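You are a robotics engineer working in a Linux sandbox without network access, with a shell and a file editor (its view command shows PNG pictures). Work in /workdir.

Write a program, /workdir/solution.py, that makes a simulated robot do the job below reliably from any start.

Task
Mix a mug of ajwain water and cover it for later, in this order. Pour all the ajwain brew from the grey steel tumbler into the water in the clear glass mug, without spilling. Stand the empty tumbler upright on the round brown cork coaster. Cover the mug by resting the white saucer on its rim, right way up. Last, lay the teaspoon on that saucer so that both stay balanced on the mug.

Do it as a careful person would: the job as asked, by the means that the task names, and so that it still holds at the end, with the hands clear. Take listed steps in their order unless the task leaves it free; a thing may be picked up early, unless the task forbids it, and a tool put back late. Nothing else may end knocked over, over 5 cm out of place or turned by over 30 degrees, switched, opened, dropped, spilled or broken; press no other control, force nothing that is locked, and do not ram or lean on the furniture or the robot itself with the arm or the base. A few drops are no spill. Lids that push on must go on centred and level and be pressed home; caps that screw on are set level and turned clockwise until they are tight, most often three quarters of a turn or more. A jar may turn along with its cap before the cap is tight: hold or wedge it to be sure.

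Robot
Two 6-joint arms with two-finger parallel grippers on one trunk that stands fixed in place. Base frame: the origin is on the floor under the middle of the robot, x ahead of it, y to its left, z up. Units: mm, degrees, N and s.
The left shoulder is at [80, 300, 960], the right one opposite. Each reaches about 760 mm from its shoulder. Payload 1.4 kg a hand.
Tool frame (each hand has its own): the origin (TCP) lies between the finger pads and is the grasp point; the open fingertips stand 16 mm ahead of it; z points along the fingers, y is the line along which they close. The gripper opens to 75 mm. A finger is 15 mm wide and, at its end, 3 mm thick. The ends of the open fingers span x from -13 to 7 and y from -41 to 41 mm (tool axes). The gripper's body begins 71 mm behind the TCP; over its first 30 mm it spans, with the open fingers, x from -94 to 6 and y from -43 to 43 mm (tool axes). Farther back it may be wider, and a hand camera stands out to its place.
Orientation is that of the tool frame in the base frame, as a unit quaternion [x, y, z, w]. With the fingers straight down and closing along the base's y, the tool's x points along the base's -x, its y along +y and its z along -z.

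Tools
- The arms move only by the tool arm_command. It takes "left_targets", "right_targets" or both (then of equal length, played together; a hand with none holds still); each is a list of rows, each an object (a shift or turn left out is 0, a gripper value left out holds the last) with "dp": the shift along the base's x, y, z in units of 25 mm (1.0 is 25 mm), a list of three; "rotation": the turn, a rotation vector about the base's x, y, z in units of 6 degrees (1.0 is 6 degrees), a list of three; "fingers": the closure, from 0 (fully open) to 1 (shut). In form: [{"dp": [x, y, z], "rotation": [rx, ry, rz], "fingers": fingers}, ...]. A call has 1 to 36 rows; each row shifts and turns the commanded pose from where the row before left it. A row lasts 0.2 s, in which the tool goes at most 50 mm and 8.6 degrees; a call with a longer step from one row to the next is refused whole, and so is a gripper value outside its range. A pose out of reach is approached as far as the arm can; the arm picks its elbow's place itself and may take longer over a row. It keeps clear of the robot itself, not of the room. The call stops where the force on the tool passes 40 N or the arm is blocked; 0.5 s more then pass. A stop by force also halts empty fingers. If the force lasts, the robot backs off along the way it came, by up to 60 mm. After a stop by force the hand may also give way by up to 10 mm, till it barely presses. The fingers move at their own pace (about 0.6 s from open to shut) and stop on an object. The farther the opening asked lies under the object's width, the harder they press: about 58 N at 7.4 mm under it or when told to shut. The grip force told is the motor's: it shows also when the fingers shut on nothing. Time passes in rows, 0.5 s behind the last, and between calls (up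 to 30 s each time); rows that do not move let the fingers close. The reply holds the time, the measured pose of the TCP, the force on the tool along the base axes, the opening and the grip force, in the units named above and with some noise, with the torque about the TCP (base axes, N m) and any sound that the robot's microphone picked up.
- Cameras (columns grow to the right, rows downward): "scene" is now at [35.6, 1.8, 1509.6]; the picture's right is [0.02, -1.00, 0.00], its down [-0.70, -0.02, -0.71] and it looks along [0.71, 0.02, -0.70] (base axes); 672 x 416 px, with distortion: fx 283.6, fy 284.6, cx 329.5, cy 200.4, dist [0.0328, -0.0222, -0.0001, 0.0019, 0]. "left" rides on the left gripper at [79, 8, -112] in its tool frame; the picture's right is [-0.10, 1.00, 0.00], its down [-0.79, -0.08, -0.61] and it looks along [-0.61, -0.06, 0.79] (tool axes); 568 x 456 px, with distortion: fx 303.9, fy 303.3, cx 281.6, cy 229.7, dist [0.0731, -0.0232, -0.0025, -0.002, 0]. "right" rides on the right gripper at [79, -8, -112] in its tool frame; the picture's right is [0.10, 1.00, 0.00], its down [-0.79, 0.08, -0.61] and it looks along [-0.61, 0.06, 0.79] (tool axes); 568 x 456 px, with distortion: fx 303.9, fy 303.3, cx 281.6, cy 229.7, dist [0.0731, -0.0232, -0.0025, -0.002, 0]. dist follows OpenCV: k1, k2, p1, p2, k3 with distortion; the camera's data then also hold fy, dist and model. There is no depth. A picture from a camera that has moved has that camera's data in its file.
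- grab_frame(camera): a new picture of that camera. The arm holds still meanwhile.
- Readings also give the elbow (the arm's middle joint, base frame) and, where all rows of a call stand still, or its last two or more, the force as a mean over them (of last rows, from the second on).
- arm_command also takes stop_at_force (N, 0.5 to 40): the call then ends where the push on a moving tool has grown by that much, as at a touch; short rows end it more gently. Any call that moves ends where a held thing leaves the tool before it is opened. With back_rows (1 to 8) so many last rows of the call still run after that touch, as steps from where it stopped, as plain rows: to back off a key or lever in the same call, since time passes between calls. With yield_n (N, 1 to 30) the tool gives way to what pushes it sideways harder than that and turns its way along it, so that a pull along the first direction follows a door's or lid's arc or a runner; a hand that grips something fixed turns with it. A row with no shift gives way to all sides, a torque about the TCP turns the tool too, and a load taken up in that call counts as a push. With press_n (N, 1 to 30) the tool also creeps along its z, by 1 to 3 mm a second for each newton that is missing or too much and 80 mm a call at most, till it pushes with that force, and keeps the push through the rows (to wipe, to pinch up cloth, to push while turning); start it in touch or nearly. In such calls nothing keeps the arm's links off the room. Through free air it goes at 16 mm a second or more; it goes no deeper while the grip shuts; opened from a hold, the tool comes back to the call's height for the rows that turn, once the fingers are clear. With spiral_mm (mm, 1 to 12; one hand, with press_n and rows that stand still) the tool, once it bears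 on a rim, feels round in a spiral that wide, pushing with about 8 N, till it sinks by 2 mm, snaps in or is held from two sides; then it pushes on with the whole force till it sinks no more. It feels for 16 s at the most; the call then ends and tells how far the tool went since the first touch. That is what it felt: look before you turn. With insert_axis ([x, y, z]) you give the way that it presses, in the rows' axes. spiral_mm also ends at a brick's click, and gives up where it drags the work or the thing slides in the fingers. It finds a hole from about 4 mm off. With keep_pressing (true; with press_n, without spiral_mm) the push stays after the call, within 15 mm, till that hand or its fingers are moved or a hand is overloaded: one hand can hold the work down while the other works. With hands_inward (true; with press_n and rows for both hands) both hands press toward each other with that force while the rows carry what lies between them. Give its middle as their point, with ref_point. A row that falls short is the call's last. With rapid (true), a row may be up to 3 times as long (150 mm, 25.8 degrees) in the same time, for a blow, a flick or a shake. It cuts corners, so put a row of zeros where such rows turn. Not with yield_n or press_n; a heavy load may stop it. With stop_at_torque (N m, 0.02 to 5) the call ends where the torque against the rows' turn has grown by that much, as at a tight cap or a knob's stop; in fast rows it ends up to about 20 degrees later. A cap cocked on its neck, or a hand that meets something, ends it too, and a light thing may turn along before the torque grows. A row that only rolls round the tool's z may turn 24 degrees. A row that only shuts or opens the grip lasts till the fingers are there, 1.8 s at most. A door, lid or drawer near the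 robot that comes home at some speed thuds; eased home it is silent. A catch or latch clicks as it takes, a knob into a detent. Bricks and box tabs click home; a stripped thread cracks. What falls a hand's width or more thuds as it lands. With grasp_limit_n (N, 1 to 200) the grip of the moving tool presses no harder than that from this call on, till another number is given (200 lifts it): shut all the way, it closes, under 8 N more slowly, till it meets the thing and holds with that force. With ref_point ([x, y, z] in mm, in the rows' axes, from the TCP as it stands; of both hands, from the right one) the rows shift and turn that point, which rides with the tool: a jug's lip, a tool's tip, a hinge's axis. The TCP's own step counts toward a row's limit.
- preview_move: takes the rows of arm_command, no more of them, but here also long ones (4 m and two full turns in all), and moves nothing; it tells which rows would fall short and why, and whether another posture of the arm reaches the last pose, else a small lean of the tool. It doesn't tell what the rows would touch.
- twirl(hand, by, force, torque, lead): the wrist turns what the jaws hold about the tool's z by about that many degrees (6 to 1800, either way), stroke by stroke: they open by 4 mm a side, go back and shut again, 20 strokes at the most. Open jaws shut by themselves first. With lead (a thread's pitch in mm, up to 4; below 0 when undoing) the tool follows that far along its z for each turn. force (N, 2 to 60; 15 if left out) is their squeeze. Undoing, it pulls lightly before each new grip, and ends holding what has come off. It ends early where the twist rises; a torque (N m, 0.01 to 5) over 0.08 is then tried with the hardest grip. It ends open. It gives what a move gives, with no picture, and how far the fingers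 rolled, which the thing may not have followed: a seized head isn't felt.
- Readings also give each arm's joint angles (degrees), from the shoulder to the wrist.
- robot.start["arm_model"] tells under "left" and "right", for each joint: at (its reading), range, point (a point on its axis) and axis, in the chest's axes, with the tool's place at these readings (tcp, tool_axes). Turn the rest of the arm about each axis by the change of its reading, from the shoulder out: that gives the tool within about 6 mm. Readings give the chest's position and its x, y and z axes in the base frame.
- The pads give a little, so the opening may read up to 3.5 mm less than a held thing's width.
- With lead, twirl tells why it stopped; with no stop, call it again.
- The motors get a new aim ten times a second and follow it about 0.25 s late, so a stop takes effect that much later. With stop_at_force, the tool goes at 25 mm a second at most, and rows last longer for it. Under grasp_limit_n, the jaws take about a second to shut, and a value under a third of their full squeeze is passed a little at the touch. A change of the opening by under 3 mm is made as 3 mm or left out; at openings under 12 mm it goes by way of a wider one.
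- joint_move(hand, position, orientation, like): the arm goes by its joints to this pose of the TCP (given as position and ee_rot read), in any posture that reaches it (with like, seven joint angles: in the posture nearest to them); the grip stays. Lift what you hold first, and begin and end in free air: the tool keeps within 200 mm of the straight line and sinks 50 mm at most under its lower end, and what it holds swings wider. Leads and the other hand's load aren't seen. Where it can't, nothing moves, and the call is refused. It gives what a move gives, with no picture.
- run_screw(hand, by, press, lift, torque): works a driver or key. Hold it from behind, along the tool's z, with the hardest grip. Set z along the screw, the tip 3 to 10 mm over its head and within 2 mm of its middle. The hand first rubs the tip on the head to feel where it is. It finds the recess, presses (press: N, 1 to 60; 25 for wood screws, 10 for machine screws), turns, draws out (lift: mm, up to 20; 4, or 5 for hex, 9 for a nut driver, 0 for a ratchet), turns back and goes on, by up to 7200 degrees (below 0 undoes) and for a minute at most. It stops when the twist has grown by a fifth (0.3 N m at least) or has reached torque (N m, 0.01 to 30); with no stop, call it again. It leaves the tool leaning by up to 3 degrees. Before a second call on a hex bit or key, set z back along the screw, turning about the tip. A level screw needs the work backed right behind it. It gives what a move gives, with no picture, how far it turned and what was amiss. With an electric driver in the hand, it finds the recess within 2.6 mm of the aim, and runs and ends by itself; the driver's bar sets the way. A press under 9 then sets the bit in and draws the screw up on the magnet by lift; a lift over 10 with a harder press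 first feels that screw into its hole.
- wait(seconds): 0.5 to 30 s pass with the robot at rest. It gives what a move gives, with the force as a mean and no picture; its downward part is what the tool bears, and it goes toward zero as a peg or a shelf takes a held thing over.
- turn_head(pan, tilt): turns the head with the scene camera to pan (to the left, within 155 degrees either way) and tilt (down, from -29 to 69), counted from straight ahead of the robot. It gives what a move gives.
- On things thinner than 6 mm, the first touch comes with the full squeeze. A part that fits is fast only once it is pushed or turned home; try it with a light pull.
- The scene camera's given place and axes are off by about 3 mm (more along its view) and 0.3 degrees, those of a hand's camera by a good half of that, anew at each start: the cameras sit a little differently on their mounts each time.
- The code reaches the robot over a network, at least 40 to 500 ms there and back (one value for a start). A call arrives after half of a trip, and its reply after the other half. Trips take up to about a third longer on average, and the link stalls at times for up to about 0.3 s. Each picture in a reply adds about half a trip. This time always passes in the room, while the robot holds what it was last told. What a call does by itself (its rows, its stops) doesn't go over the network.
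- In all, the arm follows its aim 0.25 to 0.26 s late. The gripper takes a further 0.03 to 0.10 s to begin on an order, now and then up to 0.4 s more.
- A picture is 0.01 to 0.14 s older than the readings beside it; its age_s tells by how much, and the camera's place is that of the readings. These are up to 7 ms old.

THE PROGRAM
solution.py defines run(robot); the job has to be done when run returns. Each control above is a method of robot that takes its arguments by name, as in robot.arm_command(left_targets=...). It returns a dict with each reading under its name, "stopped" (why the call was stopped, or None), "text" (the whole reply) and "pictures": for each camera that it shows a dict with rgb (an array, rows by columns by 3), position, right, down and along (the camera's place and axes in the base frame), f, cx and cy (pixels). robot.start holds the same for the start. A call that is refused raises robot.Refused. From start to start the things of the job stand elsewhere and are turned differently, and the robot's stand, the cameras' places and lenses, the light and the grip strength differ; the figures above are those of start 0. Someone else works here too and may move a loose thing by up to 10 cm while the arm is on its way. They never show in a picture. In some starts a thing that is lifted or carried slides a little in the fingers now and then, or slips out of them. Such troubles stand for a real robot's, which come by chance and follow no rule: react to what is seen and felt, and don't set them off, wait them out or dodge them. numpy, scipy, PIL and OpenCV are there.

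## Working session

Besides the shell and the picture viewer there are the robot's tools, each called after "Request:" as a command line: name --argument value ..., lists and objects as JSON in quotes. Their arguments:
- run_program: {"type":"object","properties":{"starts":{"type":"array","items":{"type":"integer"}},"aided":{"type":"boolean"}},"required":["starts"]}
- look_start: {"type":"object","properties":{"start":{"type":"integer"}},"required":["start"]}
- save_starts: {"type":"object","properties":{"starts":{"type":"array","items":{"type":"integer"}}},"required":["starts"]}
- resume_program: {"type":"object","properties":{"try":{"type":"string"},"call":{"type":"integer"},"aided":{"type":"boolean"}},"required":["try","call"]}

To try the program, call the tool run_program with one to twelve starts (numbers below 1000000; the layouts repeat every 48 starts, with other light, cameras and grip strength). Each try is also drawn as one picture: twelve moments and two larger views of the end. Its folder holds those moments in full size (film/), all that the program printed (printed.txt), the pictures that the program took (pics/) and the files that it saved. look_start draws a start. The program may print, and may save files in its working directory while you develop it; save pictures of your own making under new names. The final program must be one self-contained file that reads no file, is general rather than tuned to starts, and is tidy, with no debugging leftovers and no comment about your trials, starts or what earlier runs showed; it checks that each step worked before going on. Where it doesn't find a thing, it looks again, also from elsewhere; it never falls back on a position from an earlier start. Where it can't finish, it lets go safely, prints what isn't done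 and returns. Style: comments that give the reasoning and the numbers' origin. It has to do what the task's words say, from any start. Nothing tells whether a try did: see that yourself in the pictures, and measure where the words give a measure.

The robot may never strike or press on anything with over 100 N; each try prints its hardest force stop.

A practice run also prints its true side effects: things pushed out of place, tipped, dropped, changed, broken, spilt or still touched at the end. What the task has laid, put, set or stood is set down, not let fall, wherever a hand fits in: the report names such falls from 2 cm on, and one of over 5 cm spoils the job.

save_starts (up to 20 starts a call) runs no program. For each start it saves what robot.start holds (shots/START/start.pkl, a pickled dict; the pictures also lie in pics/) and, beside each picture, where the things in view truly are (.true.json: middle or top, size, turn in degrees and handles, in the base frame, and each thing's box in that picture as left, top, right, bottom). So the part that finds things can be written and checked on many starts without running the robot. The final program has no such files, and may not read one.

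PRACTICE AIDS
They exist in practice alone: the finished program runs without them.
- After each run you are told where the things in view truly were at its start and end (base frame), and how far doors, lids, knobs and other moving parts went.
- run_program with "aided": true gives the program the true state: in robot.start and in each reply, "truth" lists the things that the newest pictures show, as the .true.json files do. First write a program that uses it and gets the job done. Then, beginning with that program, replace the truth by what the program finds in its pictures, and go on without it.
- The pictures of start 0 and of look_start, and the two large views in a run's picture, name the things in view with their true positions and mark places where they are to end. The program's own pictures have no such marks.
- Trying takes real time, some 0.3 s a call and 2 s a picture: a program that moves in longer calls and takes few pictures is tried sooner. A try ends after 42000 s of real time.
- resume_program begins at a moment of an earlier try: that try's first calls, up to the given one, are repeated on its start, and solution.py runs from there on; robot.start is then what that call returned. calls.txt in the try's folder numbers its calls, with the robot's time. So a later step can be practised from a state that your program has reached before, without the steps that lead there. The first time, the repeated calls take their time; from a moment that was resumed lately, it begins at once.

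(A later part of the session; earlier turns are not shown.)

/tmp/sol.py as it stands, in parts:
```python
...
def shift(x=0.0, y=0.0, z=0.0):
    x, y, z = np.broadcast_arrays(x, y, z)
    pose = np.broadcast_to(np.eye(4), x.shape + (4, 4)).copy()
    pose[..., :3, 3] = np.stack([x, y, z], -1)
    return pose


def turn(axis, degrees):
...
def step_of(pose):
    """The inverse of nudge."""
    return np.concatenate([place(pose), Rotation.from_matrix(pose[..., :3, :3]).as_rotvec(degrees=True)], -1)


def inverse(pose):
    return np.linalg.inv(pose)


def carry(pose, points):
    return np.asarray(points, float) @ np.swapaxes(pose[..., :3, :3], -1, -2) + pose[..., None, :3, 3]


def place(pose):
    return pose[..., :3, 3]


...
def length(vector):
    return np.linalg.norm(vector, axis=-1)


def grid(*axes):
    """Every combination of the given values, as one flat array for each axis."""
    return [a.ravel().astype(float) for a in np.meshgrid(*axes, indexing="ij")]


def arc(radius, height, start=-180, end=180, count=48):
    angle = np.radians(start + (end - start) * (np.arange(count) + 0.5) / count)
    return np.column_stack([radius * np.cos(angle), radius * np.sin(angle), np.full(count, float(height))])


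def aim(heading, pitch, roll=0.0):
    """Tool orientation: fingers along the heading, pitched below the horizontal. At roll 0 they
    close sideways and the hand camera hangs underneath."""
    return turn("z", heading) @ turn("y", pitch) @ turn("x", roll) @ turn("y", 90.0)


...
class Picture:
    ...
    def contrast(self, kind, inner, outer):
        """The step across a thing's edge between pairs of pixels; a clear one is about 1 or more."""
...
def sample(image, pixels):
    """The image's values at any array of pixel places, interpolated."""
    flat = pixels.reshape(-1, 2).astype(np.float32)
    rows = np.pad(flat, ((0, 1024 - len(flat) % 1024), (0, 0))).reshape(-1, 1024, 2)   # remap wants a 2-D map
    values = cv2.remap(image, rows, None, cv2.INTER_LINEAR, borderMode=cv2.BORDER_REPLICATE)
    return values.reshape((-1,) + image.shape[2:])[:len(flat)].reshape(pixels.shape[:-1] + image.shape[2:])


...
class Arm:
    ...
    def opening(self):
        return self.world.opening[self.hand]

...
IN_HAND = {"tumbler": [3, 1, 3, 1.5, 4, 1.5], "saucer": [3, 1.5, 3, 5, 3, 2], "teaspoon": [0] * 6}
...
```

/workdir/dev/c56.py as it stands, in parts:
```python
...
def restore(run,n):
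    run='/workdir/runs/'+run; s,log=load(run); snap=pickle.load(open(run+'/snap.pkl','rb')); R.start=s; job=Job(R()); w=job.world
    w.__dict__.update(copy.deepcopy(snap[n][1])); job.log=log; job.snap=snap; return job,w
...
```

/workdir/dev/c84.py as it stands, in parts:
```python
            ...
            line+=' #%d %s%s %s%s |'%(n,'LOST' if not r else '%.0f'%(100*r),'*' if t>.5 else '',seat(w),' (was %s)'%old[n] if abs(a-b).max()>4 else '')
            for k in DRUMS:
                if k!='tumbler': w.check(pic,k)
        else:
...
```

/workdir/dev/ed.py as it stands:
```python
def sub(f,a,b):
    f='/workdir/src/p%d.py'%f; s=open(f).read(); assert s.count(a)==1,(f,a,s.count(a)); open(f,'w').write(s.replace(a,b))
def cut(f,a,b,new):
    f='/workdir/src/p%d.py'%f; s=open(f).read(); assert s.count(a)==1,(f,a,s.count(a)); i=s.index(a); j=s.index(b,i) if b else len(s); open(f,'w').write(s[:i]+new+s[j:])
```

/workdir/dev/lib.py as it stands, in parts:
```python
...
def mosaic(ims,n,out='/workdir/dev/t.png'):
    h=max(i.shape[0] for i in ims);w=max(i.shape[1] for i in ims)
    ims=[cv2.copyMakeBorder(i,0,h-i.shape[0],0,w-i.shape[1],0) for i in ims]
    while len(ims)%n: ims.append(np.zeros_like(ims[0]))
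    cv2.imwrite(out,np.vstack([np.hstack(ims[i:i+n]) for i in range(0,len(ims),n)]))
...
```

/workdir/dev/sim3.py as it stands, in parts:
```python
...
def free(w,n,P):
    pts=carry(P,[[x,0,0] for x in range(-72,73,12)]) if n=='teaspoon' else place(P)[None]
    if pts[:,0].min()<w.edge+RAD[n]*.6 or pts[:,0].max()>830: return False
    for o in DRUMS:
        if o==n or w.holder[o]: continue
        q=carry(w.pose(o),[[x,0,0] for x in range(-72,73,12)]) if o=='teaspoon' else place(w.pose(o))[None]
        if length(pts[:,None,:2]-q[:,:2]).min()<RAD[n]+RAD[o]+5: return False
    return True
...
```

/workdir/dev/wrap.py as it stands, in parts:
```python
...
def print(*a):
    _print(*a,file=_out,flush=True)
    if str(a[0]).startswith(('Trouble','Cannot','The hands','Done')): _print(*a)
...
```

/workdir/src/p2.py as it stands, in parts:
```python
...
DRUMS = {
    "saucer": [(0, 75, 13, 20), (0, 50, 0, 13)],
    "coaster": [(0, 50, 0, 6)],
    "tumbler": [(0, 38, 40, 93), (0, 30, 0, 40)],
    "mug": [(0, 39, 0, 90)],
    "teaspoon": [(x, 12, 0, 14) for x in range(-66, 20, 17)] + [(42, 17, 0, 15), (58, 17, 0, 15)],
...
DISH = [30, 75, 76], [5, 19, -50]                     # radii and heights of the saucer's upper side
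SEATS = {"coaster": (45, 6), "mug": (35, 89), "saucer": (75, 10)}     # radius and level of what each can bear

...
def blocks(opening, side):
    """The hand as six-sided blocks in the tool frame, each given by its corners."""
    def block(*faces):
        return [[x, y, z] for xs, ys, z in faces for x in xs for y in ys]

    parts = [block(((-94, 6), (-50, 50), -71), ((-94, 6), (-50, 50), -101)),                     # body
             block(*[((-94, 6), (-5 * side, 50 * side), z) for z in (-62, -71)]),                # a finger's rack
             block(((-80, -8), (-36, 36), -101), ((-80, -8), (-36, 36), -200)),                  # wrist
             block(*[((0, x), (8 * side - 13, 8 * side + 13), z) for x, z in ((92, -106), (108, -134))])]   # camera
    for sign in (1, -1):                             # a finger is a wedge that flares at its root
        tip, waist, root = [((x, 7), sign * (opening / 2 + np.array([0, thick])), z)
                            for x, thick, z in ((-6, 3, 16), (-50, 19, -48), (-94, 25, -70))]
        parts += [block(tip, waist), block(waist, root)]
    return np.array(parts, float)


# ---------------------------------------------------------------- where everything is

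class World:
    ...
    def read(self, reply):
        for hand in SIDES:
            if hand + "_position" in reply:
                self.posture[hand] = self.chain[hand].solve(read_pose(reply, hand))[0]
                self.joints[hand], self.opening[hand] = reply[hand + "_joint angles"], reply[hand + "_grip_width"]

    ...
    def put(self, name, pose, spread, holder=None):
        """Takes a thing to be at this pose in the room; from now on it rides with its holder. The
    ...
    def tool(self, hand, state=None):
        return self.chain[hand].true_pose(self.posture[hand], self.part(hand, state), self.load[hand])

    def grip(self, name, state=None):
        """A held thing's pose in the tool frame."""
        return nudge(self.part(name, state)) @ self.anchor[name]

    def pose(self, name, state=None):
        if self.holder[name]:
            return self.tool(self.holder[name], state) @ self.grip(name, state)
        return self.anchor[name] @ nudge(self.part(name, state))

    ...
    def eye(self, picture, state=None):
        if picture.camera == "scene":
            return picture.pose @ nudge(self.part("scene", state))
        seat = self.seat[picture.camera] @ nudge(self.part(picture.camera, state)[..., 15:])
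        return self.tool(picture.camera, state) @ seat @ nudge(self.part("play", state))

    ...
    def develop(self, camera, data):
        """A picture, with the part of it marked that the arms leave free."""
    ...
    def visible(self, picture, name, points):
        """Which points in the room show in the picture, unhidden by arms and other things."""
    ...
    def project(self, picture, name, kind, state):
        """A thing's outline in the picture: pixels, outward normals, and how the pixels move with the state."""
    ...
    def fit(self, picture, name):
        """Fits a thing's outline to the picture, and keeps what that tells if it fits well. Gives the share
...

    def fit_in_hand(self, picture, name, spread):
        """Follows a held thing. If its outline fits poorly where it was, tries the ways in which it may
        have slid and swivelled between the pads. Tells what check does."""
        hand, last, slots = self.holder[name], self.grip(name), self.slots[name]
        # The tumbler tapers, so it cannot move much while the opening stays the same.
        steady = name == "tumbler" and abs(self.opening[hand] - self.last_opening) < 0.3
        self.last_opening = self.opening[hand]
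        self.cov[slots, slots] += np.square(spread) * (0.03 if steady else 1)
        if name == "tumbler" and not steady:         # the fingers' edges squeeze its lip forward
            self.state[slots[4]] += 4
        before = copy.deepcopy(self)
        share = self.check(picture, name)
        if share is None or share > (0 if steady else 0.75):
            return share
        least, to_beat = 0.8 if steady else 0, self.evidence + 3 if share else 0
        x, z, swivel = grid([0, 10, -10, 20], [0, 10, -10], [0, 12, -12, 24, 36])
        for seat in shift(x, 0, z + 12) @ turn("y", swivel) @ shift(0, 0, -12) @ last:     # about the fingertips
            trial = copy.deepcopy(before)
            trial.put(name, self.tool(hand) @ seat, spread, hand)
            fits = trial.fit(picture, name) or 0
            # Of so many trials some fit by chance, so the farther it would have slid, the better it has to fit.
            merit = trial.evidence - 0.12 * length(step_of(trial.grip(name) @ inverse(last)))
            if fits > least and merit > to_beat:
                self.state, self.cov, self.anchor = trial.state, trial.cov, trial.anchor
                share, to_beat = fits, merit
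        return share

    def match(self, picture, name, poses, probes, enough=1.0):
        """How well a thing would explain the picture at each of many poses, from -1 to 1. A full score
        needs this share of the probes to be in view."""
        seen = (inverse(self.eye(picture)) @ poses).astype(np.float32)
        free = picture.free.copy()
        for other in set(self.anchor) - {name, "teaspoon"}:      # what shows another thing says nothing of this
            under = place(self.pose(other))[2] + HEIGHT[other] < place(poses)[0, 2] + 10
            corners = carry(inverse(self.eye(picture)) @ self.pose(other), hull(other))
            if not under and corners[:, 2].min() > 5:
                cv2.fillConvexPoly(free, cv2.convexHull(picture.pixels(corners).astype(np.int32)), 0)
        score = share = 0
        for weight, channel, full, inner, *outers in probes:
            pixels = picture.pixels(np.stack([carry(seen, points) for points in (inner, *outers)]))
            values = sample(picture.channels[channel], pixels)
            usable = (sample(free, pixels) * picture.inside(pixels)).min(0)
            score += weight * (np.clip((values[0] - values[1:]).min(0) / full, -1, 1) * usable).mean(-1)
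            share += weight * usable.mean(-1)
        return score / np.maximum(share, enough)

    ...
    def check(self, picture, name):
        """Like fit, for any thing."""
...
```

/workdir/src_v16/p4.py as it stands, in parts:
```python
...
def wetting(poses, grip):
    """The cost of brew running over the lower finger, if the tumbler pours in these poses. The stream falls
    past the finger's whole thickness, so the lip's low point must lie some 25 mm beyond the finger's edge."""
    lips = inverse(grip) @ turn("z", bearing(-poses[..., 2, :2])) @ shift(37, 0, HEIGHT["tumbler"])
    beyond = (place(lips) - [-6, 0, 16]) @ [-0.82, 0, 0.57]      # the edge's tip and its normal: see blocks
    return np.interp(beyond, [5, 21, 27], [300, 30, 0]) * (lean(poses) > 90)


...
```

```bash
cd /workdir/dev; cat /tmp/a.txt | grep -o "#[0-9]* [^|]*\(LOST\|was\)[^|]*|" | head -30; cat > c85.py <<'E'
from c56 import *
import sys,re
M=[];C=[];D=[]
for run in sorted(sum([glob.glob('/workdir/runs/'+a+'*') for a in sys.argv[1:]],[])):
    if run.endswith('295'): continue
    txt=open(run+'/dev.txt').read(); ns=[int(m[1]) for m in re.finditer(r'#(\d+) grip  tum',txt)]
    if not ns: continue
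    job,w=restore(os.path.basename(run),min(ns))
    for n in ns:
        cam,sn=job.snap[n]; w.__dict__.update(copy.deepcopy(sn)); pic=w.develop(cam,job.log[n-1][2]['pictures'][cam])
        w.last_opening=w.opening[cam]; w.cov[w.slots['tumbler'],w.slots['tumbler']]+=np.square(IN_HAND['tumbler'])*.5
        if not w.fit(pic,'tumbler'): continue
        pts,px,nm,_=w.project(pic,'tumbler','tumbler side',w.state); v=w.visible(pic,'tumbler',carry(w.pose('tumbler'),pts))
        off=np.arange(-4,4.1,.25); sp=px[:,None]+nm[:,None]*off[:,None]; st=pic.contrast('tumbler side',sp-nm[:,None],sp+nm[:,None])*sample(pic.free,sp)
        dist=sample(cv2.distanceTransform(pic.free.astype(np.uint8),cv2.DIST_L2,3),px)
        m=np.where(v,off[st.argmax(1)],np.nan)[:72]; c=np.where(v,st.max(1),np.nan)[:72]; dist=dist[:72]
        if cam=='right': idx=np.r_[np.arange(20)[::-1],20+np.arange(20)[::-1],56+np.arange(16),40+np.arange(16)]; m,c,dist=m[idx],c[idx],dist[idx]
        M.append(m); C.append(c); D.append(dist)
M,C,D=np.array(M),np.array(C),np.array(D); print(len(M))
for i in range(72):
    k=M[:,i]==M[:,i]
    if k.sum()>5: print(i,k.sum(),'ok %.2f'%((abs(M[k,i])<1.3)&(C[k,i]>.2)).mean(),'weak %.2f'%(C[k,i]<.2).mean(),'miss',np.percentile(M[k,i],[25,50,75]),'dist %.0f'%np.median(D[k,i]))
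k=M==M
for lo,hi in ((0,1.5),(1.5,2.5),(2.5,4),(4,6),(6,10),(10,999)):
    q=k&(D>=lo)&(D<hi); print('dist',lo,hi,q.sum(),'%.2f'%((abs(M[q])<1.3)&(C[q]>.2)).mean())
E
python c85.py 049 051
```

```text
#142 72* d3 h29 p31 (was d18 h34 p13) |
#145 69 d4 h29 p30 (was d18 h34 p13) |
#52 73 d5 h32 p31 (was d10 h32 p31) |
#54 81 d5 h33 p27 (was d10 h30 p31) |
#61 77* d9 h32 p23 (was d14 h31 p28) |
#54 LOST* d11 h30 p29 |
#157 LOST* d6 h31 p25 (was d5 h30 p30) |
#55 83* d-0 h41 p23 (was d6 h41 p23) |
#57 72 d0 h42 p22 (was d5 h41 p22) |
#59 68 d0 h41 p22 (was d5 h41 p22) |
#61 LOST* d0 h41 p22 (was d5 h40 p22) |
#67 73* d-6 h41 p7 (was d-1 h37 p15) |
#112 84* d8 h32 p19 (was d11 h28 p29) |
#59 84* d10 h28 p29 (was d5 h29 p28) |
#65 LOST* d8 h33 p30 |
#82 86* d10 h31 p31 (was d9 h33 p26) |
#88 69 d10 h31 p31 (was d9 h33 p26) |
#58 LOST* d7 h31 p26 |
182
0 182 ok 0.75 weak 0.02 miss [-0.5   0.    0.75] dist 58
1 182 ok 0.71 weak 0.01 miss [-0.75 -0.25  0.25] dist 60
2 182 ok 0.73 weak 0.01 miss [-0.75 -0.25  0.25] dist 62
3 182 ok 0.74 weak 0.01 miss [-0.5  0.   0.5] dist 65
4 182 ok 0.76 weak 0.00 miss [-0.25  0.    0.69] dist 68
5 182 ok 0.81 weak 0.00 miss [-0.5  0.   0.5] dist 71
6 182 ok 0.79 weak 0.01 miss [-0.25  0.    0.5 ] dist 75
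7 182 ok 0.79 weak 0.01 miss [-0.25  0.    0.25] dist 78
8 182 ok 0.75 weak 0.00 miss [-0.75  0.    0.25] dist 83
9 182 ok 0.75 weak 0.00 miss [-0.5   0.    0.25] dist 92
10 182 ok 0.77 weak 0.00 miss [-0.5  0.   0.5] dist 91
11 182 ok 0.79 weak 0.00 miss [-0.5   0.    0.44] dist 85
12 182 ok 0.74 weak 0.00 miss [-0.5  0.   0.5] dist 80
13 182 ok 0.74 weak 0.00 miss [-0.25  0.25  0.5 ] dist 75
14 182 ok 0.72 weak 0.00 miss [-0.5  0.   0.5] dist 70
15 182 ok 0.79 weak 0.00 miss [-0.25  0.    0.5 ] dist 66
16 182 ok 0.79 weak 0.00 miss [-0.5  0.   0.5] dist 62
17 182 ok 0.79 weak 0.01 miss [-0.75 -0.25  0.  ] dist 59
18 182 ok 0.77 weak 0.02 miss [-0.75 -0.25  0.  ] dist 56
19 182 ok 0.79 weak 0.02 miss [-0.25  0.    0.75] dist 55
33 36 ok 0.83 weak 0.00 miss [-0.56  0.    0.25] dist 3
34 61 ok 0.75 weak 0.08 miss [-1.   -0.5  -0.25] dist 5
35 95 ok 0.67 weak 0.13 miss [-1.12 -0.5  -0.25] dist 7
36 140 ok 0.58 weak 0.09 miss [-2.25 -0.38  0.  ] dist 6
37 144 ok 0.61 weak 0.00 miss [-2.31 -0.25  0.25] dist 3
38 55 ok 0.65 weak 0.16 miss [-1.12 -0.25  0.25] dist 1
39 9 ok 0.56 weak 0.22 miss [-1.5  -0.75  0.  ] dist 1
40 182 ok 0.79 weak 0.01 miss [-0.25  0.25  0.69] dist 43
41 182 ok 0.76 weak 0.01 miss [0.   0.25 1.  ] dist 31
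42 182 ok 0.76 weak 0.01 miss [-0.25  0.25  0.75] dist 19
43 180 ok 0.68 weak 0.01 miss [-0.25  0.25  1.  ] dist 8
44 160 ok 0.75 weak 0.06 miss [-0.25  0.25  0.75] dist 4
45 107 ok 0.80 weak 0.04 miss [-0.38  0.25  0.5 ] dist 3
46 97 ok 0.84 weak 0.01 miss [-0.5   0.    0.25] dist 2
47 101 ok 0.79 weak 0.02 miss [-0.5  -0.25  0.25] dist 2
48 111 ok 0.87 weak 0.01 miss [-0.5   0.    0.25] dist 2
49 116 ok 0.82 weak 0.04 miss [-0.5  -0.25  0.25] dist 2
50 132 ok 0.83 weak 0.07 miss [-0.25  0.    0.25] dist 2
51 146 ok 0.81 weak 0.08 miss [-0.5   0.    0.25] dist 2
52 154 ok 0.87 weak 0.05 miss [-0.25  0.    0.25] dist 2
53 165 ok 0.88 weak 0.01 miss [-0.25  0.    0.25] dist 2
54 162 ok 0.86 weak 0.01 miss [-0.25  0.    0.5 ] dist 2
55 168 ok 0.79 weak 0.02 miss [-0.25  0.25  0.75] dist 2
56 182 ok 0.74 weak 0.01 miss [-0.25  0.25  0.75] dist 40
57 182 ok 0.75 weak 0.00 miss [-0.25  0.25  0.5 ] dist 28
58 182 ok 0.71 weak 0.02 miss [-0.25  0.    0.75] dist 17
59 181 ok 0.70 weak 0.02 miss [-0.5   0.25  0.75] dist 6
60 103 ok 0.67 weak 0.04 miss [-0.25  0.5   0.75] dist 2
61 26 ok 0.69 weak 0.00 miss [-1.44 -0.25  0.19] dist 1
62 11 ok 0.27 weak 0.00 miss [-3.  -2.5 -1.5] dist 1
63 16 ok 0.31 weak 0.00 miss [-2.94 -2.5  -0.19] dist 1
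64 32 ok 0.62 weak 0.22 miss [-2.12 -0.5   0.31] dist 2
65 53 ok 0.51 weak 0.28 miss [-0.75  0.    0.5 ] dist 2
66 109 ok 0.50 weak 0.32 miss [-1.25 -0.25  0.75] dist 1
67 130 ok 0.67 weak 0.13 miss [-0.5   0.    0.69] dist 2
68 153 ok 0.67 weak 0.08 miss [-0.5   0.25  1.  ] dist 2
69 168 ok 0.66 weak 0.08 miss [0.   0.25 1.  ] dist 2
70 175 ok 0.66 weak 0.06 miss [0.   0.5  1.75] dist 3
71 177 ok 0.66 weak 0.01 miss [0.   0.75 2.  ] dist 4
dist 0 1.5 996 0.72
dist 1.5 2.5 825 0.81
dist 2.5 4 881 0.73
dist 4 6 539 0.62
dist 6 10 306 0.66
dist 10 999 4864 0.76
```

```bash
cd /workdir/dev; grep -B2 -E "d8 h32 p19|d-6 h41|d9 h32 p23|d6 h31 p25 .was" /tmp/a.txt | cut -c1-420; cat >> c84.py <<'E'
E
python - <<'E'
s=open('c84.py').read()
s=s.replace("for a in sys.argv[1:]]","for a in sys.argv[1:2]]").replace("            for k in DRUMS:\n                if k!=","""            if str(n) in sys.argv[2:]:
                im=np.clip(255*(pic.rgb[...,::-1]/255)**.6,0,255).astype(np.uint8); z=2.2; im=cv2.resize(im,None,fx=z,fy=z,interpolation=cv2.INTER_CUBIC)
                for p in w.project(pic,'tumbler','tumbler side',w.state)[1]: cv2.circle(im,tuple(int(round((a+.5)*z-.5)) for a in p),1,(0,255,0),-1)
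                cv2.imwrite('/tmp/ih_%s_%d.png'%(run[-3:],n),im[160:860,370:900])
            for k in DRUMS:
                if k!=""")
open('c86.py','w').write(s)
E
```

```text
   #51 94 d12 h28 p30 | #53 84 d12 h28 p30 | #60 78 d12 h30 p30 | #62 78 d12 h30 p30 | #64 80 d12 h30 p30 | #66 82 d12 h30 p30 | #72 86 d12 h29 p30 | #76 82 d12 h29 p30 |
048_start269 
   #48 92 d12 h30 p27 | #50 74 d12 h30 p27 | #57 79 d12 h30 p27 | #59 83 d12 h30 p27 | #61 77* d9 h32 p23 (was d14 h31 p28) | #63 91* d13 h30 p30 | #69 76 d13 h29 p30 | #72 89 d12 h30 p28 |
--
   #93 94 d12 h32 p29 | #95 89 d12 h32 p29 |
   #115 79 d8 h31 p28 | #117 80 d7 h31 p28 |
   #141 89 d7 h30 p28 | #143 76 d6 h31 p28 | #151 75 d4 h31 p28 | #153 68 d4 h32 p29 | #155 85* d6 h31 p25 | #157 LOST* d6 h31 p25 (was d5 h30 p30) | #163 80 d5 h31 p27 | #166 82 d5 h32 p27 |
048_start273 
   #45 83 d6 h40 p26 | #47 75 d6 h40 p26 | #55 83* d-0 h41 p23 (was d6 h41 p23) | #57 72 d0 h42 p22 (was d5 h41 p22) | #59 68 d0 h41 p22 (was d5 h41 p22) | #61 LOST* d0 h41 p22 (was d5 h40 p22) | #67 73* d-6 h41 p7 (was d-1 h37 p15) | #70 83* d1 h39 p16 |
   #110 79 d6 h31 p25 | #112 84* d8 h32 p19 (was d11 h28 p29) |
```

```bash
cd /workdir/dev; export OMP_NUM_THREADS=1; python c86.py 048_start273 55 67 70 110 112 >/dev/null & python c86.py 048_start269 59 61 63 > /dev/null; wait; python - <<'E'
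from lib import *
ims=[]
for k in ('273_55','273_67','273_70','273_110','273_112','269_59','269_61','269_63'):
    im=cv2.imread('/tmp/ih_%s.png'%k); cv2.putText(im,k,(5,18),0,.55,(0,255,255),1); ims.append(im)
mosaic(ims,4)
E
grep "grip  tum" ../runs/048_start273/dev.txt | cut -c1-80
```

```text
     #45 grip  tum w66.6 [-2.  0. -2. -0. -1.  0.] d7 h39 p26 lean 1
     #47 grip  tum w66.6 [ 0.  0.  1. -0. -0.  0.] d7 h40 p27 lean 0
     #55 grip  tum w62.5 [-1.  0.  1. -0.  4.  0.] d6 h41 p23 lean 45
     #57 grip  tum w62.5 [-0.  0.  0. -0.  1.  0.] d5 h41 p22 lean 60
     #59 grip  tum w62.5 [-0. -0. -0. -0.  0.  0.] d5 h41 p22 lean 83
     #61 grip  tum w62.5 [-1.  0. -0. -0. -0.  0.] d5 h40 p22 lean 105
     #67 grip  tum w61.4 [-7. -1.  5.  1.  7. -1.] d-1 h37 p15 lean 8
     #70 grip  tum w61.4 [ 0. -0.  0.  0. -0. -0.] d-1 h37 p15 lean 1
     #110 grip  tum w62.2 [-2.  0. -2. -0.  3. -0.] d8 h31 p25 lean 2
     #112 grip  tum w61.8 [-1.  0. -4. -0. -4.  1.] d11 h28 p29 lean 4
```

View /workdir/dev/t.png

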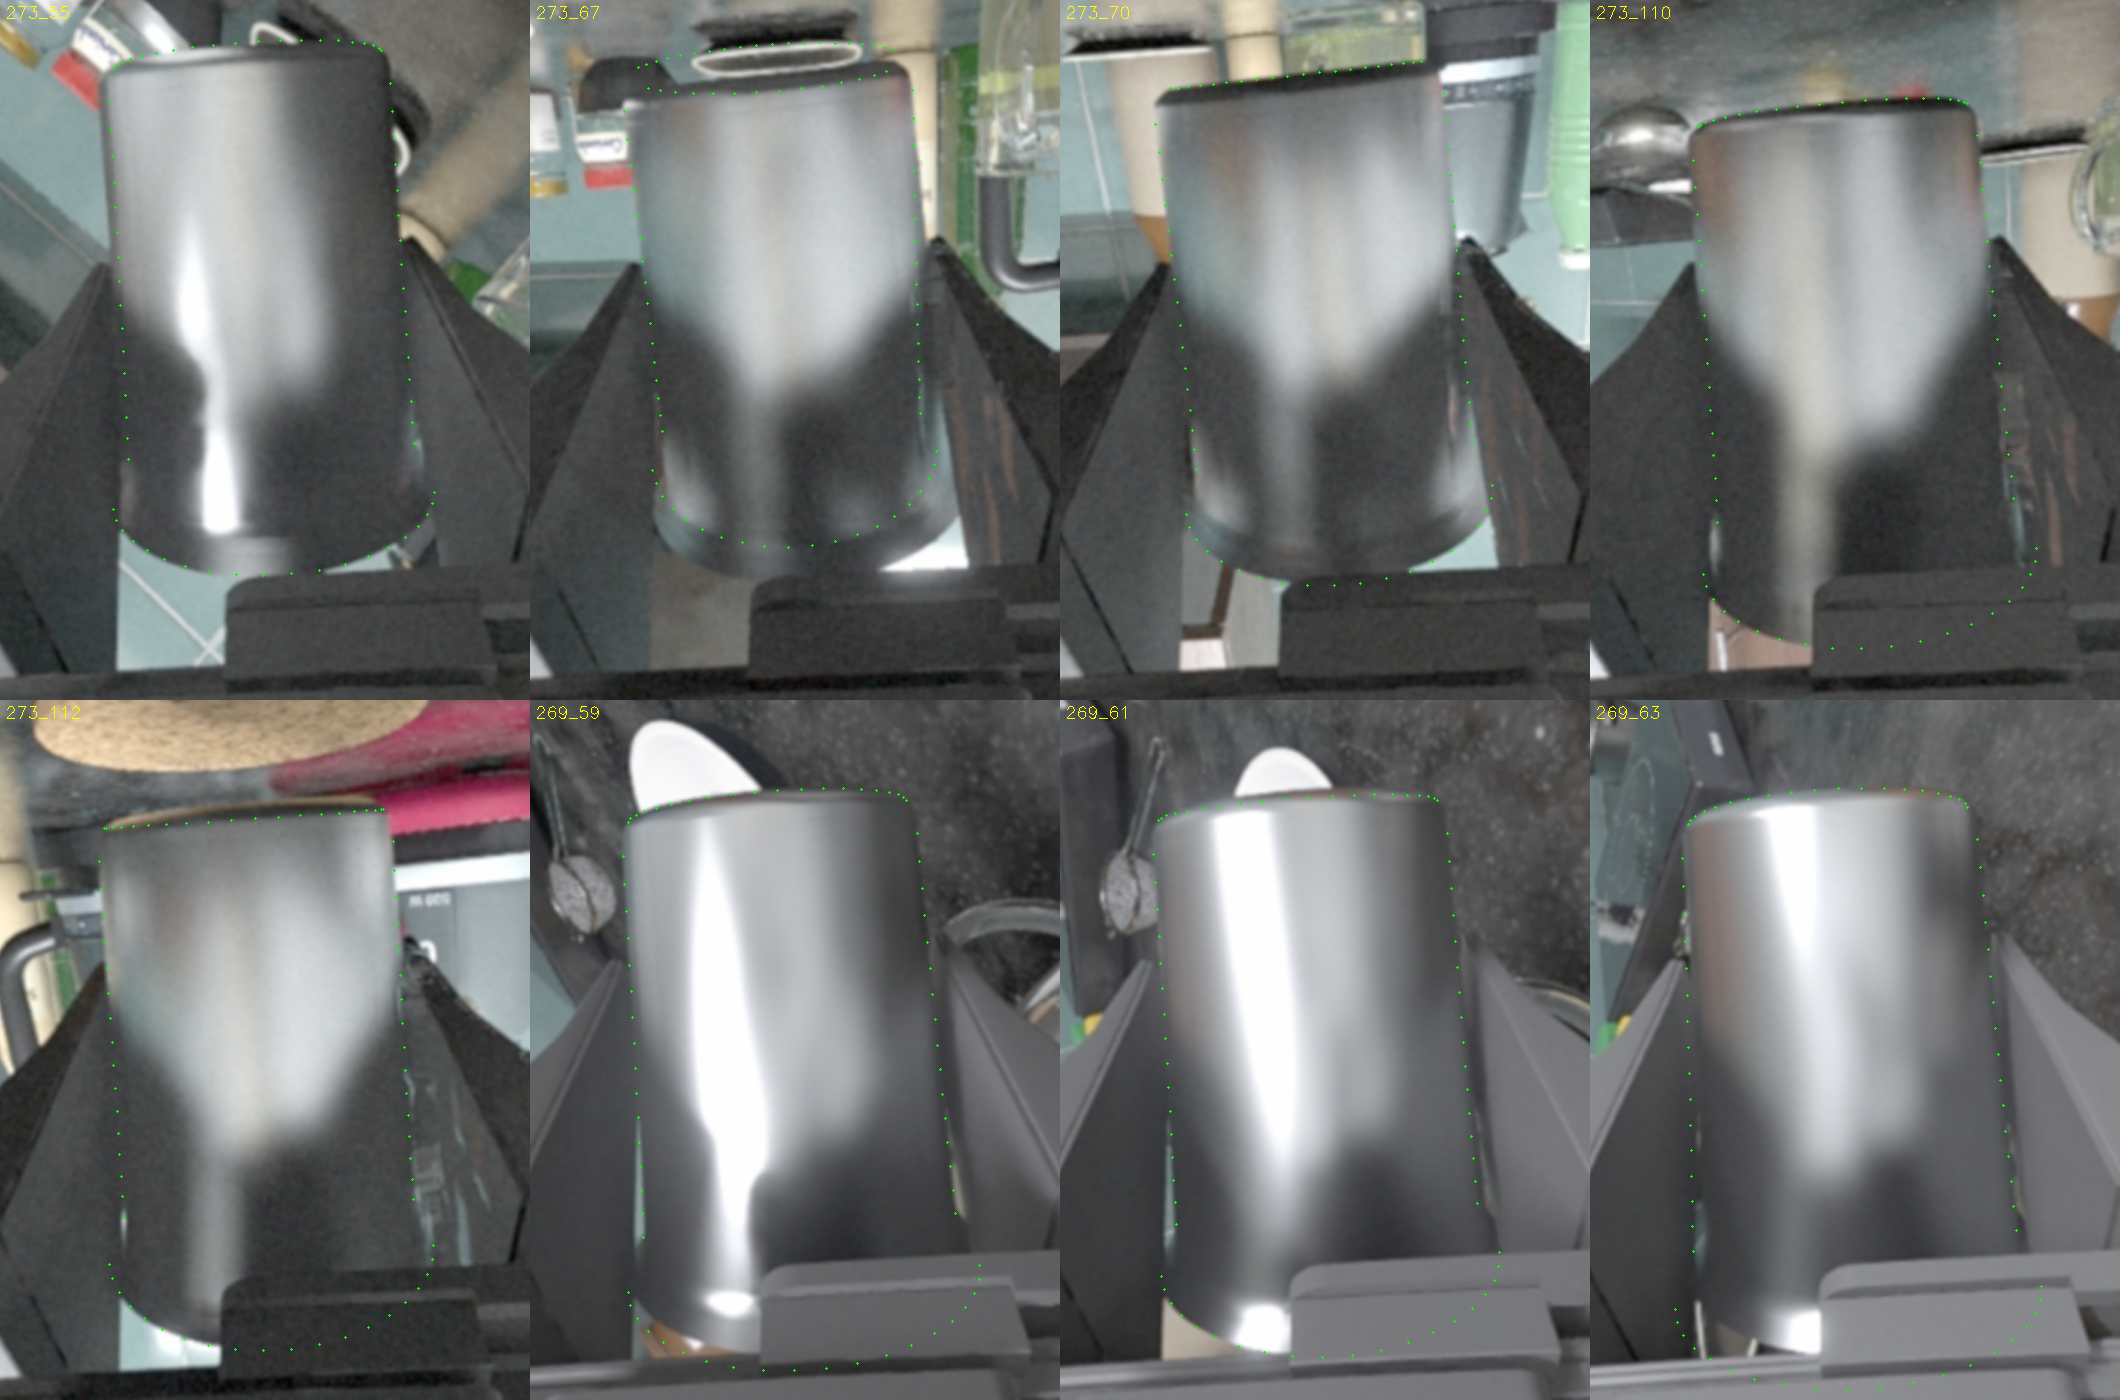

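```bash
cd /workdir/dev; cat > c87.py <<'E'
from lib import *
import re
def implied(d,h,p):
    g=inverse(shift(d,0,h)@aim(0,p)@shift(0,0,-16))
    pts=carry(g,np.vstack([arc(np.interp(z,[6,82,88,93],[28.2,33.1,34.5,37.5]),z,0,180,36) for z in range(9,94,3)]))
    beyond=np.maximum.reduce([(pts-[-6,0,16])@[-0.82,0,0.57],pts[:,2]-16,pts[:,0]-7])
    return 2*(pts[:,1]-np.maximum(beyond,0)).max()
R=[]
for f in sorted(glob.glob('/workdir/runs/0[345]*/dev.txt')):
    if int(f.split('/')[3][:3])<36: continue
    for m in re.finditer(r'#(\d+) grip  tum w([\d.]+) (.*?) d(-?\d+) h(-?\d+) p(-?\d+)',open(f).read()):
        wd,d,h,p=[float(m[k]) for k in (2,4,5,6)]; R.append((f.split('/')[3],m[1],wd,d,h,p,implied(d,h,p)-wd))
e=np.array([r[-1] for r in R]); print(len(e),np.percentile(e,[0.5,2,10,25,50,75,90,98,99.5]))
last=None
for r in R:
    if (abs(r[-1]-np.median(e))>3 or r[5]<17) and (r[0],r[3]//4,r[5]//4)!=last: print(*r[:-1],'%.1f'%r[-1]); last=(r[0],r[3]//4,r[5]//4)
for a in ((64.5,22,50,2),(64.5,12,69,-23),(61.4,-6,41,7),(61.4,1,39,16),(64.1,20,46,3)): print(a,implied(*a[1:])-a[0])
E
python c87.py
```

```text
1224 [-3.76 -3.28 -2.08 -1.21  0.14  1.49  2.69  7.83 10.63]
036_start119 50 65.1 17.0 48.0 8.0 -0.6
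036_start119 59 64.0 14.0 48.0 7.0 0.1
036_start119 75 61.9 11.0 41.0 8.0 1.0
036_start22 58 68.1 10.0 55.0 10.0 -3.3
036_start22 62 68.1 12.0 55.0 10.0 -2.9
036_start22 71 68.1 11.0 56.0 10.0 -2.9
036_start22 75 68.1 12.0 55.0 10.0 -2.9
036_start22 81 65.0 11.0 56.0 8.0 -0.2
036_start5 47 63.9 -1.0 53.0 15.0 -0.6
036_start5 66 62.4 -6.0 54.0 12.0 -0.5
037_start43 57 66.3 8.0 31.0 27.0 -3.0
037_start43 70 66.3 7.0 31.0 28.0 -3.0
038_start201 52 66.2 7.0 28.0 29.0 -2.9
038_start201 54 66.2 8.0 28.0 28.0 -2.9
038_start201 61 66.2 6.0 29.0 28.0 -3.7
038_start202 58 69.9 15.0 38.0 28.0 3.3
038_start203 58 65.6 3.0 35.0 27.0 -3.2
038_start206 61 67.1 12.0 31.0 30.0 3.6
038_start207 68 68.5 8.0 29.0 29.0 -3.2
039_start216 74 62.9 10.0 32.0 27.0 3.6
039_start216 76 62.9 25.0 37.0 12.0 1.9
039_start216 181 65.8 -4.0 49.0 26.0 -3.4
039_start216 183 65.8 -5.0 49.0 26.0 -3.4
039_start217 53 66.1 12.0 32.0 28.0 3.2
039_start217 57 66.1 11.0 32.0 29.0 3.2
040_start223 42 64.8 17.0 51.0 4.0 0.0
040_start223 44 64.8 17.0 51.0 3.0 -0.3
040_start223 57 64.8 18.0 51.0 4.0 0.0
040_start223 63 64.8 18.0 52.0 3.0 0.0
040_start230 56 68.2 13.0 31.0 30.0 3.3
040_start232 48 69.8 15.0 33.0 30.0 3.4
040_start233 44 64.0 27.0 35.0 26.0 10.9
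040_start233 51 63.6 21.0 44.0 7.0 0.9
040_start233 54 63.6 19.0 44.0 7.0 0.7
040_start233 56 63.6 20.0 43.0 6.0 0.5
042_start22 60 62.1 18.0 40.0 17.0 4.2
042_start22 71 61.6 2.0 40.0 12.0 0.2
042_start224 44 65.0 17.0 54.0 3.0 -0.2
042_start24 79 59.0 5.0 52.0 22.0 7.6
042_start24 81 60.8 9.0 41.0 16.0 2.5
042_start40 91 66.2 13.0 67.0 -12.0 -0.6
043_start262 71 67.0 4.0 42.0 25.0 -3.6
043_start264 48 71.2 18.0 49.0 25.0 3.3
043_start264 82 59.1 7.0 42.0 25.0 7.4
043_start265 57 61.5 11.0 29.0 28.0 5.0
043_start280 69 65.9 13.0 29.0 31.0 5.6
043_start280 94 64.2 4.0 64.0 6.0 1.0
044_start262 47 63.2 17.0 38.0 10.0 0.5
044_start262 56 63.2 14.0 37.0 10.0 -0.3
044_start264 72 62.9 16.0 40.0 9.0 0.8
044_start264 74 64.8 14.0 61.0 -5.0 0.4
044_start264 78 64.6 13.0 61.0 -4.0 0.6
044_start264 123 66.9 2.0 50.0 22.0 -3.2
044_start310 50 62.9 12.0 35.0 10.0 -0.4
044_start312 71 63.0 16.0 34.0 10.0 -0.1
044_start312 73 63.0 15.0 36.0 10.0 -0.1
045_start240 52 65.9 12.0 31.0 28.0 3.4
045_start240 64 65.9 11.0 31.0 29.0 3.4
045_start242 42 65.9 6.0 29.0 28.0 -3.4
045_start242 57 65.9 3.0 30.0 29.0 -3.8
045_start242 63 65.5 4.0 31.0 29.0 -3.1
045_start243 46 65.0 20.0 53.0 -0.0 -0.2
045_start243 50 65.0 20.0 53.0 -1.0 -0.2
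045_start243 61 63.8 24.0 52.0 -3.0 1.0
045_start243 72 63.5 23.0 53.0 -3.0 1.3
045_start360 66 63.3 16.0 37.0 12.0 0.0
045_start360 68 63.3 21.0 32.0 26.0 9.9
046_start254 57 67.3 13.0 29.0 30.0 3.5
046_start255 115 61.2 7.0 30.0 29.0 3.2
046_start360 68 62.2 15.0 40.0 14.0 1.9
046_start360 77 62.2 12.0 40.0 11.0 1.1
046_start360 79 62.2 11.0 40.0 12.0 1.1
046_start360 81 62.2 11.0 40.0 11.0 0.8
048_start263 142 64.9 18.0 34.0 13.0 -1.6
048_start266 52 67.0 10.0 32.0 31.0 3.2
048_start269 50 66.7 16.0 27.0 31.0 6.3
048_start269 57 66.7 15.0 29.0 29.0 4.8
048_start271 56 67.8 14.0 30.0 29.0 3.3
048_start273 67 61.4 -1.0 37.0 15.0 -0.0
048_start273 112 61.8 11.0 28.0 29.0 5.5
048_start303 69 63.4 9.0 29.0 30.0 3.5
049_start275 66 67.5 9.0 32.0 24.0 -4.3
049_start283 62 62.0 11.0 29.0 29.0 6.1
051_start287 89 64.1 18.0 48.0 3.0 0.4
051_start287 91 64.1 19.0 47.0 4.0 0.4
051_start288 58 67.2 15.0 28.0 29.0 4.0
051_start292 55 66.1 9.0 32.0 30.0 3.2
051_start293 54 67.9 8.0 31.0 28.0 -3.2
051_start295 43 64.5 31.0 38.0 25.0 10.4
051_start295 89 64.3 32.0 38.0 25.0 10.6
(64.5, 22, 50, 2) 0.34874587773185795
(64.5, 12, 69, -23) 0.7352197950280015
(61.4, -6, 41, 7) -1.0494915598756975
(61.4, 1, 39, 16) 0.35695453936273935
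(64.1, 20, 46, 3) 0.11442942617686924
```

```bash
cd /workdir/dev; python - <<'E'
from ed import *
sub(2,'''# ---------------------------------------------------------------- where everything is
''','''def beyond_pads(points):
    """How far points in the tool frame lie beyond the fingers' slanting upper edges: see blocks."""
    return (points - [-6, 0, 16]) @ [-0.82, 0, 0.57]


# ---------------------------------------------------------------- where everything is
''')
sub(2,'''    return np.array(parts, float)


def beyond''','''    return np.array(parts, float)


def beyond''')
sub(4,'''    beyond = (place(lips) - [-6, 0, 16]) @ [-0.82, 0, 0.57]      # the edge's tip and its normal: see blocks
    return np.interp(beyond, [5, 21, 27]''','''    return np.interp(beyond_pads(place(lips)), [5, 21, 27]''')
cut(2,'''    def fit_in_hand(''','''    def match(''','''    def feel(self, name):
        """The tumbler tapers and its lip flares, so the opening tells how it can sit between the pads."""
        if name != "tumbler":
            return
        wall = np.vstack([arc(np.interp(z, *TUMBLER_WALL), z, count=72) for z in range(9, 94, 3)])
        state, slots = self.state, self.slots[name]
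        for _ in range(4):
            points = carry(self.grip(name, state + 0.5 * np.vstack([0 * state, np.eye(len(state))[slots]])), wall)
            free = np.maximum(np.maximum(beyond_pads(points), points[..., 2] - 16), 0)
            widths = (points[..., 1] - free).max(1) + (-points[..., 1] - free).max(1)
            slopes = (widths[1:] - widths[0]) / 0.5
            pull = self.cov[:, slots] @ slopes
            gain = pull / (slopes @ pull[slots] + 1.0)       # the pads give by about a millimetre
            miss = self.opening[self.holder[name]] - widths[0]
            state = self.state + gain * (miss + slopes @ (state - self.state)[slots])
        self.state, self.cov = state, self.cov - np.outer(gain, pull)

    def fit_in_hand(self, picture, name, spread):
        """Follows a held thing. If its outline fits poorly where it was, tries the ways in which it may
        have slid and swivelled between the pads. Tells what check does."""
        hand, last, slots = self.holder[name], self.grip(name), self.slots[name]
        # The tumbler cannot move much while the opening stays the same.
        steady = name == "tumbler" and abs(self.opening[hand] - self.last_opening) < 0.3
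        self.last_opening = self.opening[hand]
        self.cov[slots, slots] += np.square(spread) * (0.03 if steady else 1)
        before = copy.deepcopy(self)
        self.feel(name)
        share = self.check(picture, name)
        if share is None or share > (0 if steady else 0.75):
            return share
        least, to_beat = 0.8 if steady else 0, self.evidence + 3 if share else 0
        x, z, swivel = grid([0, 10, -10, 20], [0, 10, -10], [0, 12, -12, 24, 36])
        for seat in shift(x, 0, z + 12) @ turn("y", swivel) @ shift(0, 0, -12) @ last:     # about the fingertips
            trial = copy.deepcopy(before)
            trial.put(name, self.tool(hand) @ seat, spread, hand)
            trial.feel(name)
            fits = trial.fit(picture, name) or 0
            # Of so many trials some fit by chance, so the farther it would have slid, the better it has to fit.
            merit = trial.evidence - 0.12 * length(step_of(trial.grip(name) @ inverse(last)))
            if fits > least and merit > to_beat:
                self.state, self.cov, self.anchor = trial.state, trial.cov, trial.anchor
                share, to_beat = fits, merit
        return share

''')
sub(2,'''SEATS = {''','''TUMBLER_WALL = [6, 82, 88, 93], [28.2, 33.1, 34.5, 37.5]     # heights and radii
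SEATS = {''')
E
export OMP_NUM_THREADS=1; cp /tmp/a.txt /tmp/a0.txt; cp /tmp/b.txt /tmp/b0.txt; time (python c84.py 048 049_start27 > /tmp/a.txt & python c84.py 049_start28 050 051 > /tmp/b.txt; wait); cat /tmp/b.txt | cut -c1-330; for f in a0 a b0 b; do echo $f $(grep -o LOST /tmp/$f.txt | wc -l) $(grep -oE "#[0-9]+ [0-9]+" /tmp/$f.txt | awk '{s+=$2;n++}END{print n,s/n}'); done
```

```text
049_start281 
   #44 91 d8 h32 p28 | #46 78 d7 h32 p28 | #53 77 d7 h33 p28 | #55 72 d7 h33 p28 | #57 74 d7 h33 p28 | #59 78 d7 h34 p28 | #65 84 d7 h34 p28 | #68 68 d7 h34 p28 |
049_start282 
   #50 93 d11 h30 p28 | #52 93 d11 h30 p28 | #59 78 d11 h31 p28 | #61 84 d11 h31 p28 | #63 71 d10 h32 p27 | #65 71 d10 h32 p27 | #71 90 d10 h32 p28 | #75 78 d10 h32 p28 |
049_start283 
   #41 94 d10 h30 p27 | #43 82 d9 h29 p28 | #50 LOST* d8 h30 p28 | #52 82* d9 h29 p30 (was d5 h31 p25) | #54 81* d7 h31 p28 | #56 84 d5 h32 p27 | #62 80* d15 h31 p23 (was d11 h29 p29) | #65 79 d14 h30 p24 |
049_start284 
   #45 93 d8 h32 p27 | #47 90 d8 h32 p27 | #57 68 d9 h33 p27 | #59 72 d8 h33 p27 | #61 66 d8 h33 p27 | #63 70 d9 h33 p27 | #69 82 d9 h33 p26 | #72 76 d9 h33 p26 |
049_start285 
   #48 83 d8 h31 p28 | #50 75 d8 h31 p28 | #57 88* d12 h30 p28 | #59 70 d11 h30 p28 | #61 79 d11 h30 p28 | #63 81* d9 h31 p30 | #69 84 d9 h31 p29 | #73 78 d10 h31 p29 |
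049_start286 
   #48 94 d10 h34 p28 (was d15 h33 p29) | #50 86* d8 h34 p32 (was d15 h33 p30) | #57 LOST* d8 h35 p31 (was d16 h35 p29) | #59 LOST* d8 h36 p31 (was d16 h35 p29) | #61 82* d13 h34 p29 | #63 78 d13 h34 p30 | #69 76 d13 h35 p30 | #73 82 d13 h35 p29 |
050_start279 
   #60 92 d7 h30 p30 | #62 85 d7 h30 p29 | #69 78 d8 h29 p29 | #71 84 d8 h29 p29 | #73 79 d8 h28 p29 | #75 73 d8 h29 p29 | #81 93 d7 h29 p29 | #84 82 d8 h29 p29 |
051_start287 
   #43 95 d8 h30 p29 | #45 89 d8 h30 p29 | #52 78 d8 h29 p29 | #54 69 d8 h29 p29 | #56 71 d8 h29 p29 | #58 82 d9 h29 p29 | #64 84 d8 h29 p29 | #67 88 d8 h29 p29 |
   #89 94* d20 h46 p3 | #91 81 d20 h47 p2 |
051_start288 
   #43 82 d10 h30 p29 | #45 88 d11 h30 p28 | #52 80 d12 h29 p28 | #54 72 d12 h29 p28 | #56 81 d12 h29 p28 | #58 86 d12 h29 p28 | #64 93 d12 h29 p28 | #67 84 d11 h29 p29 |
   #91 86 d8 h29 p30 | #93 83 d9 h29 p29 |
051_start289 
   #51 90 d8 h32 p28 | #53 87 d9 h32 p27 | #60 73 d9 h32 p27 | #62 80 d10 h32 p27 | #64 87 d10 h32 p27 | #66 76 d8 h33 p27 | #72 81 d8 h33 p27 | #75 93 d9 h33 p27 |
051_start290 
   #46 92 d10 h29 p27 | #48 88 d10 h29 p27 | #55 LOST* d7 h32 p27 | #57 69 d6 h33 p26 | #59 71 d6 h33 p24 | #61 71 d6 h33 p24 | #67 86 d6 h33 p25 | #70 78 d5 h33 p25 |
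051_start291 
   #42 90 d7 h29 p29 | #44 82 d7 h28 p29 | #51 72 d6 h30 p29 | #53 71 d6 h30 p29 | #55 81 d7 h30 p29 | #57 82 d8 h30 p29 | #63 89 d8 h29 p29 | #66 86 d7 h30 p29 |
051_start292 
   #44 82 d7 h30 p28 | #46 75 d8 h30 p29 | #53 79 d7 h30 p29 | #55 68 d8 h31 p29 | #57 82* d10 h31 p29 | #59 79 d11 h31 p28 | #65 65 d10 h30 p29 | #68 77 d10 h30 p30 |
051_start293 
   #45 87 d10 h30 p29 | #47 91 d10 h29 p28 | #54 75 d8 h31 p28 | #56 69 d9 h31 p29 | #58 75 d9 h30 p28 | #60 71 d9 h30 p30 | #66 88 d9 h30 p30 | #69 85 d10 h30 p29 |
051_start294 
   #50 91 d8 h29 p29 | #52 86 d9 h29 p28 | #59 81* d12 h26 p33 (was d8 h30 p28) | #61 79 d9 h28 p31 | #63 80 d8 h28 p30 | #65 81 d8 h29 p30 | #71 84 d8 h29 p29 | #74 75 d9 h29 p28 |
051_start295 
   #43 81* d22 h50 p2 (was d31 h38 p25) | #45 90 d21 h49 p2 (was d31 h38 p25) | #59 81* d13 h69 p-23 (was d31 h38 p25) | #66 LOST* d12 h69 p-23 (was d31 h38 p25) | #68 74 d12 h69 p-22 (was d31 h38 p25) | #70 75 d12 h69 p-23 (was d30 h38 p25) | #72 81 d11 h69 p-23 (was d31 h38 p25) | #78 79 d12 h69 p-23 (was d31 h38 p25) | #89 79
051_start296 
   #46 80 d8 h29 p29 | #48 83 d8 h29 p29 | #55 82* d6 h29 p30 | #57 73 d6 h30 p29 | #59 70 d6 h31 p29 | #61 89 d6 h31 p29 | #67 82 d6 h31 p29 | #71 70 d5 h31 p29 |
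051_start297 
   #49 87 d9 h30 p28 | #51 72 d9 h30 p28 | #58 80* d11 h30 p29 | #60 69 d9 h32 p28 | #62 80 d9 h32 p28 | #64 75 d9 h32 p28 | #70 83 d8 h32 p28 | #74 76 d8 h32 p28 |
051_start298 
   #50 85 d9 h30 p28 | #52 67 d11 h29 p29 | #59 74 d10 h30 p29 | #61 81* d13 h29 p31 | #63 70 d13 h28 p31 | #65 86* d6 h30 p30 | #71 83* d8 h30 p28 | #74 83 d9 h31 p28 |
a0 5 153 82.1307
a 4 154 81.8117
b0 4 162 79.7099
b 5 161 80.4534
real	2m7.490s
user	3m42.041s
sys	0m2.560s
```

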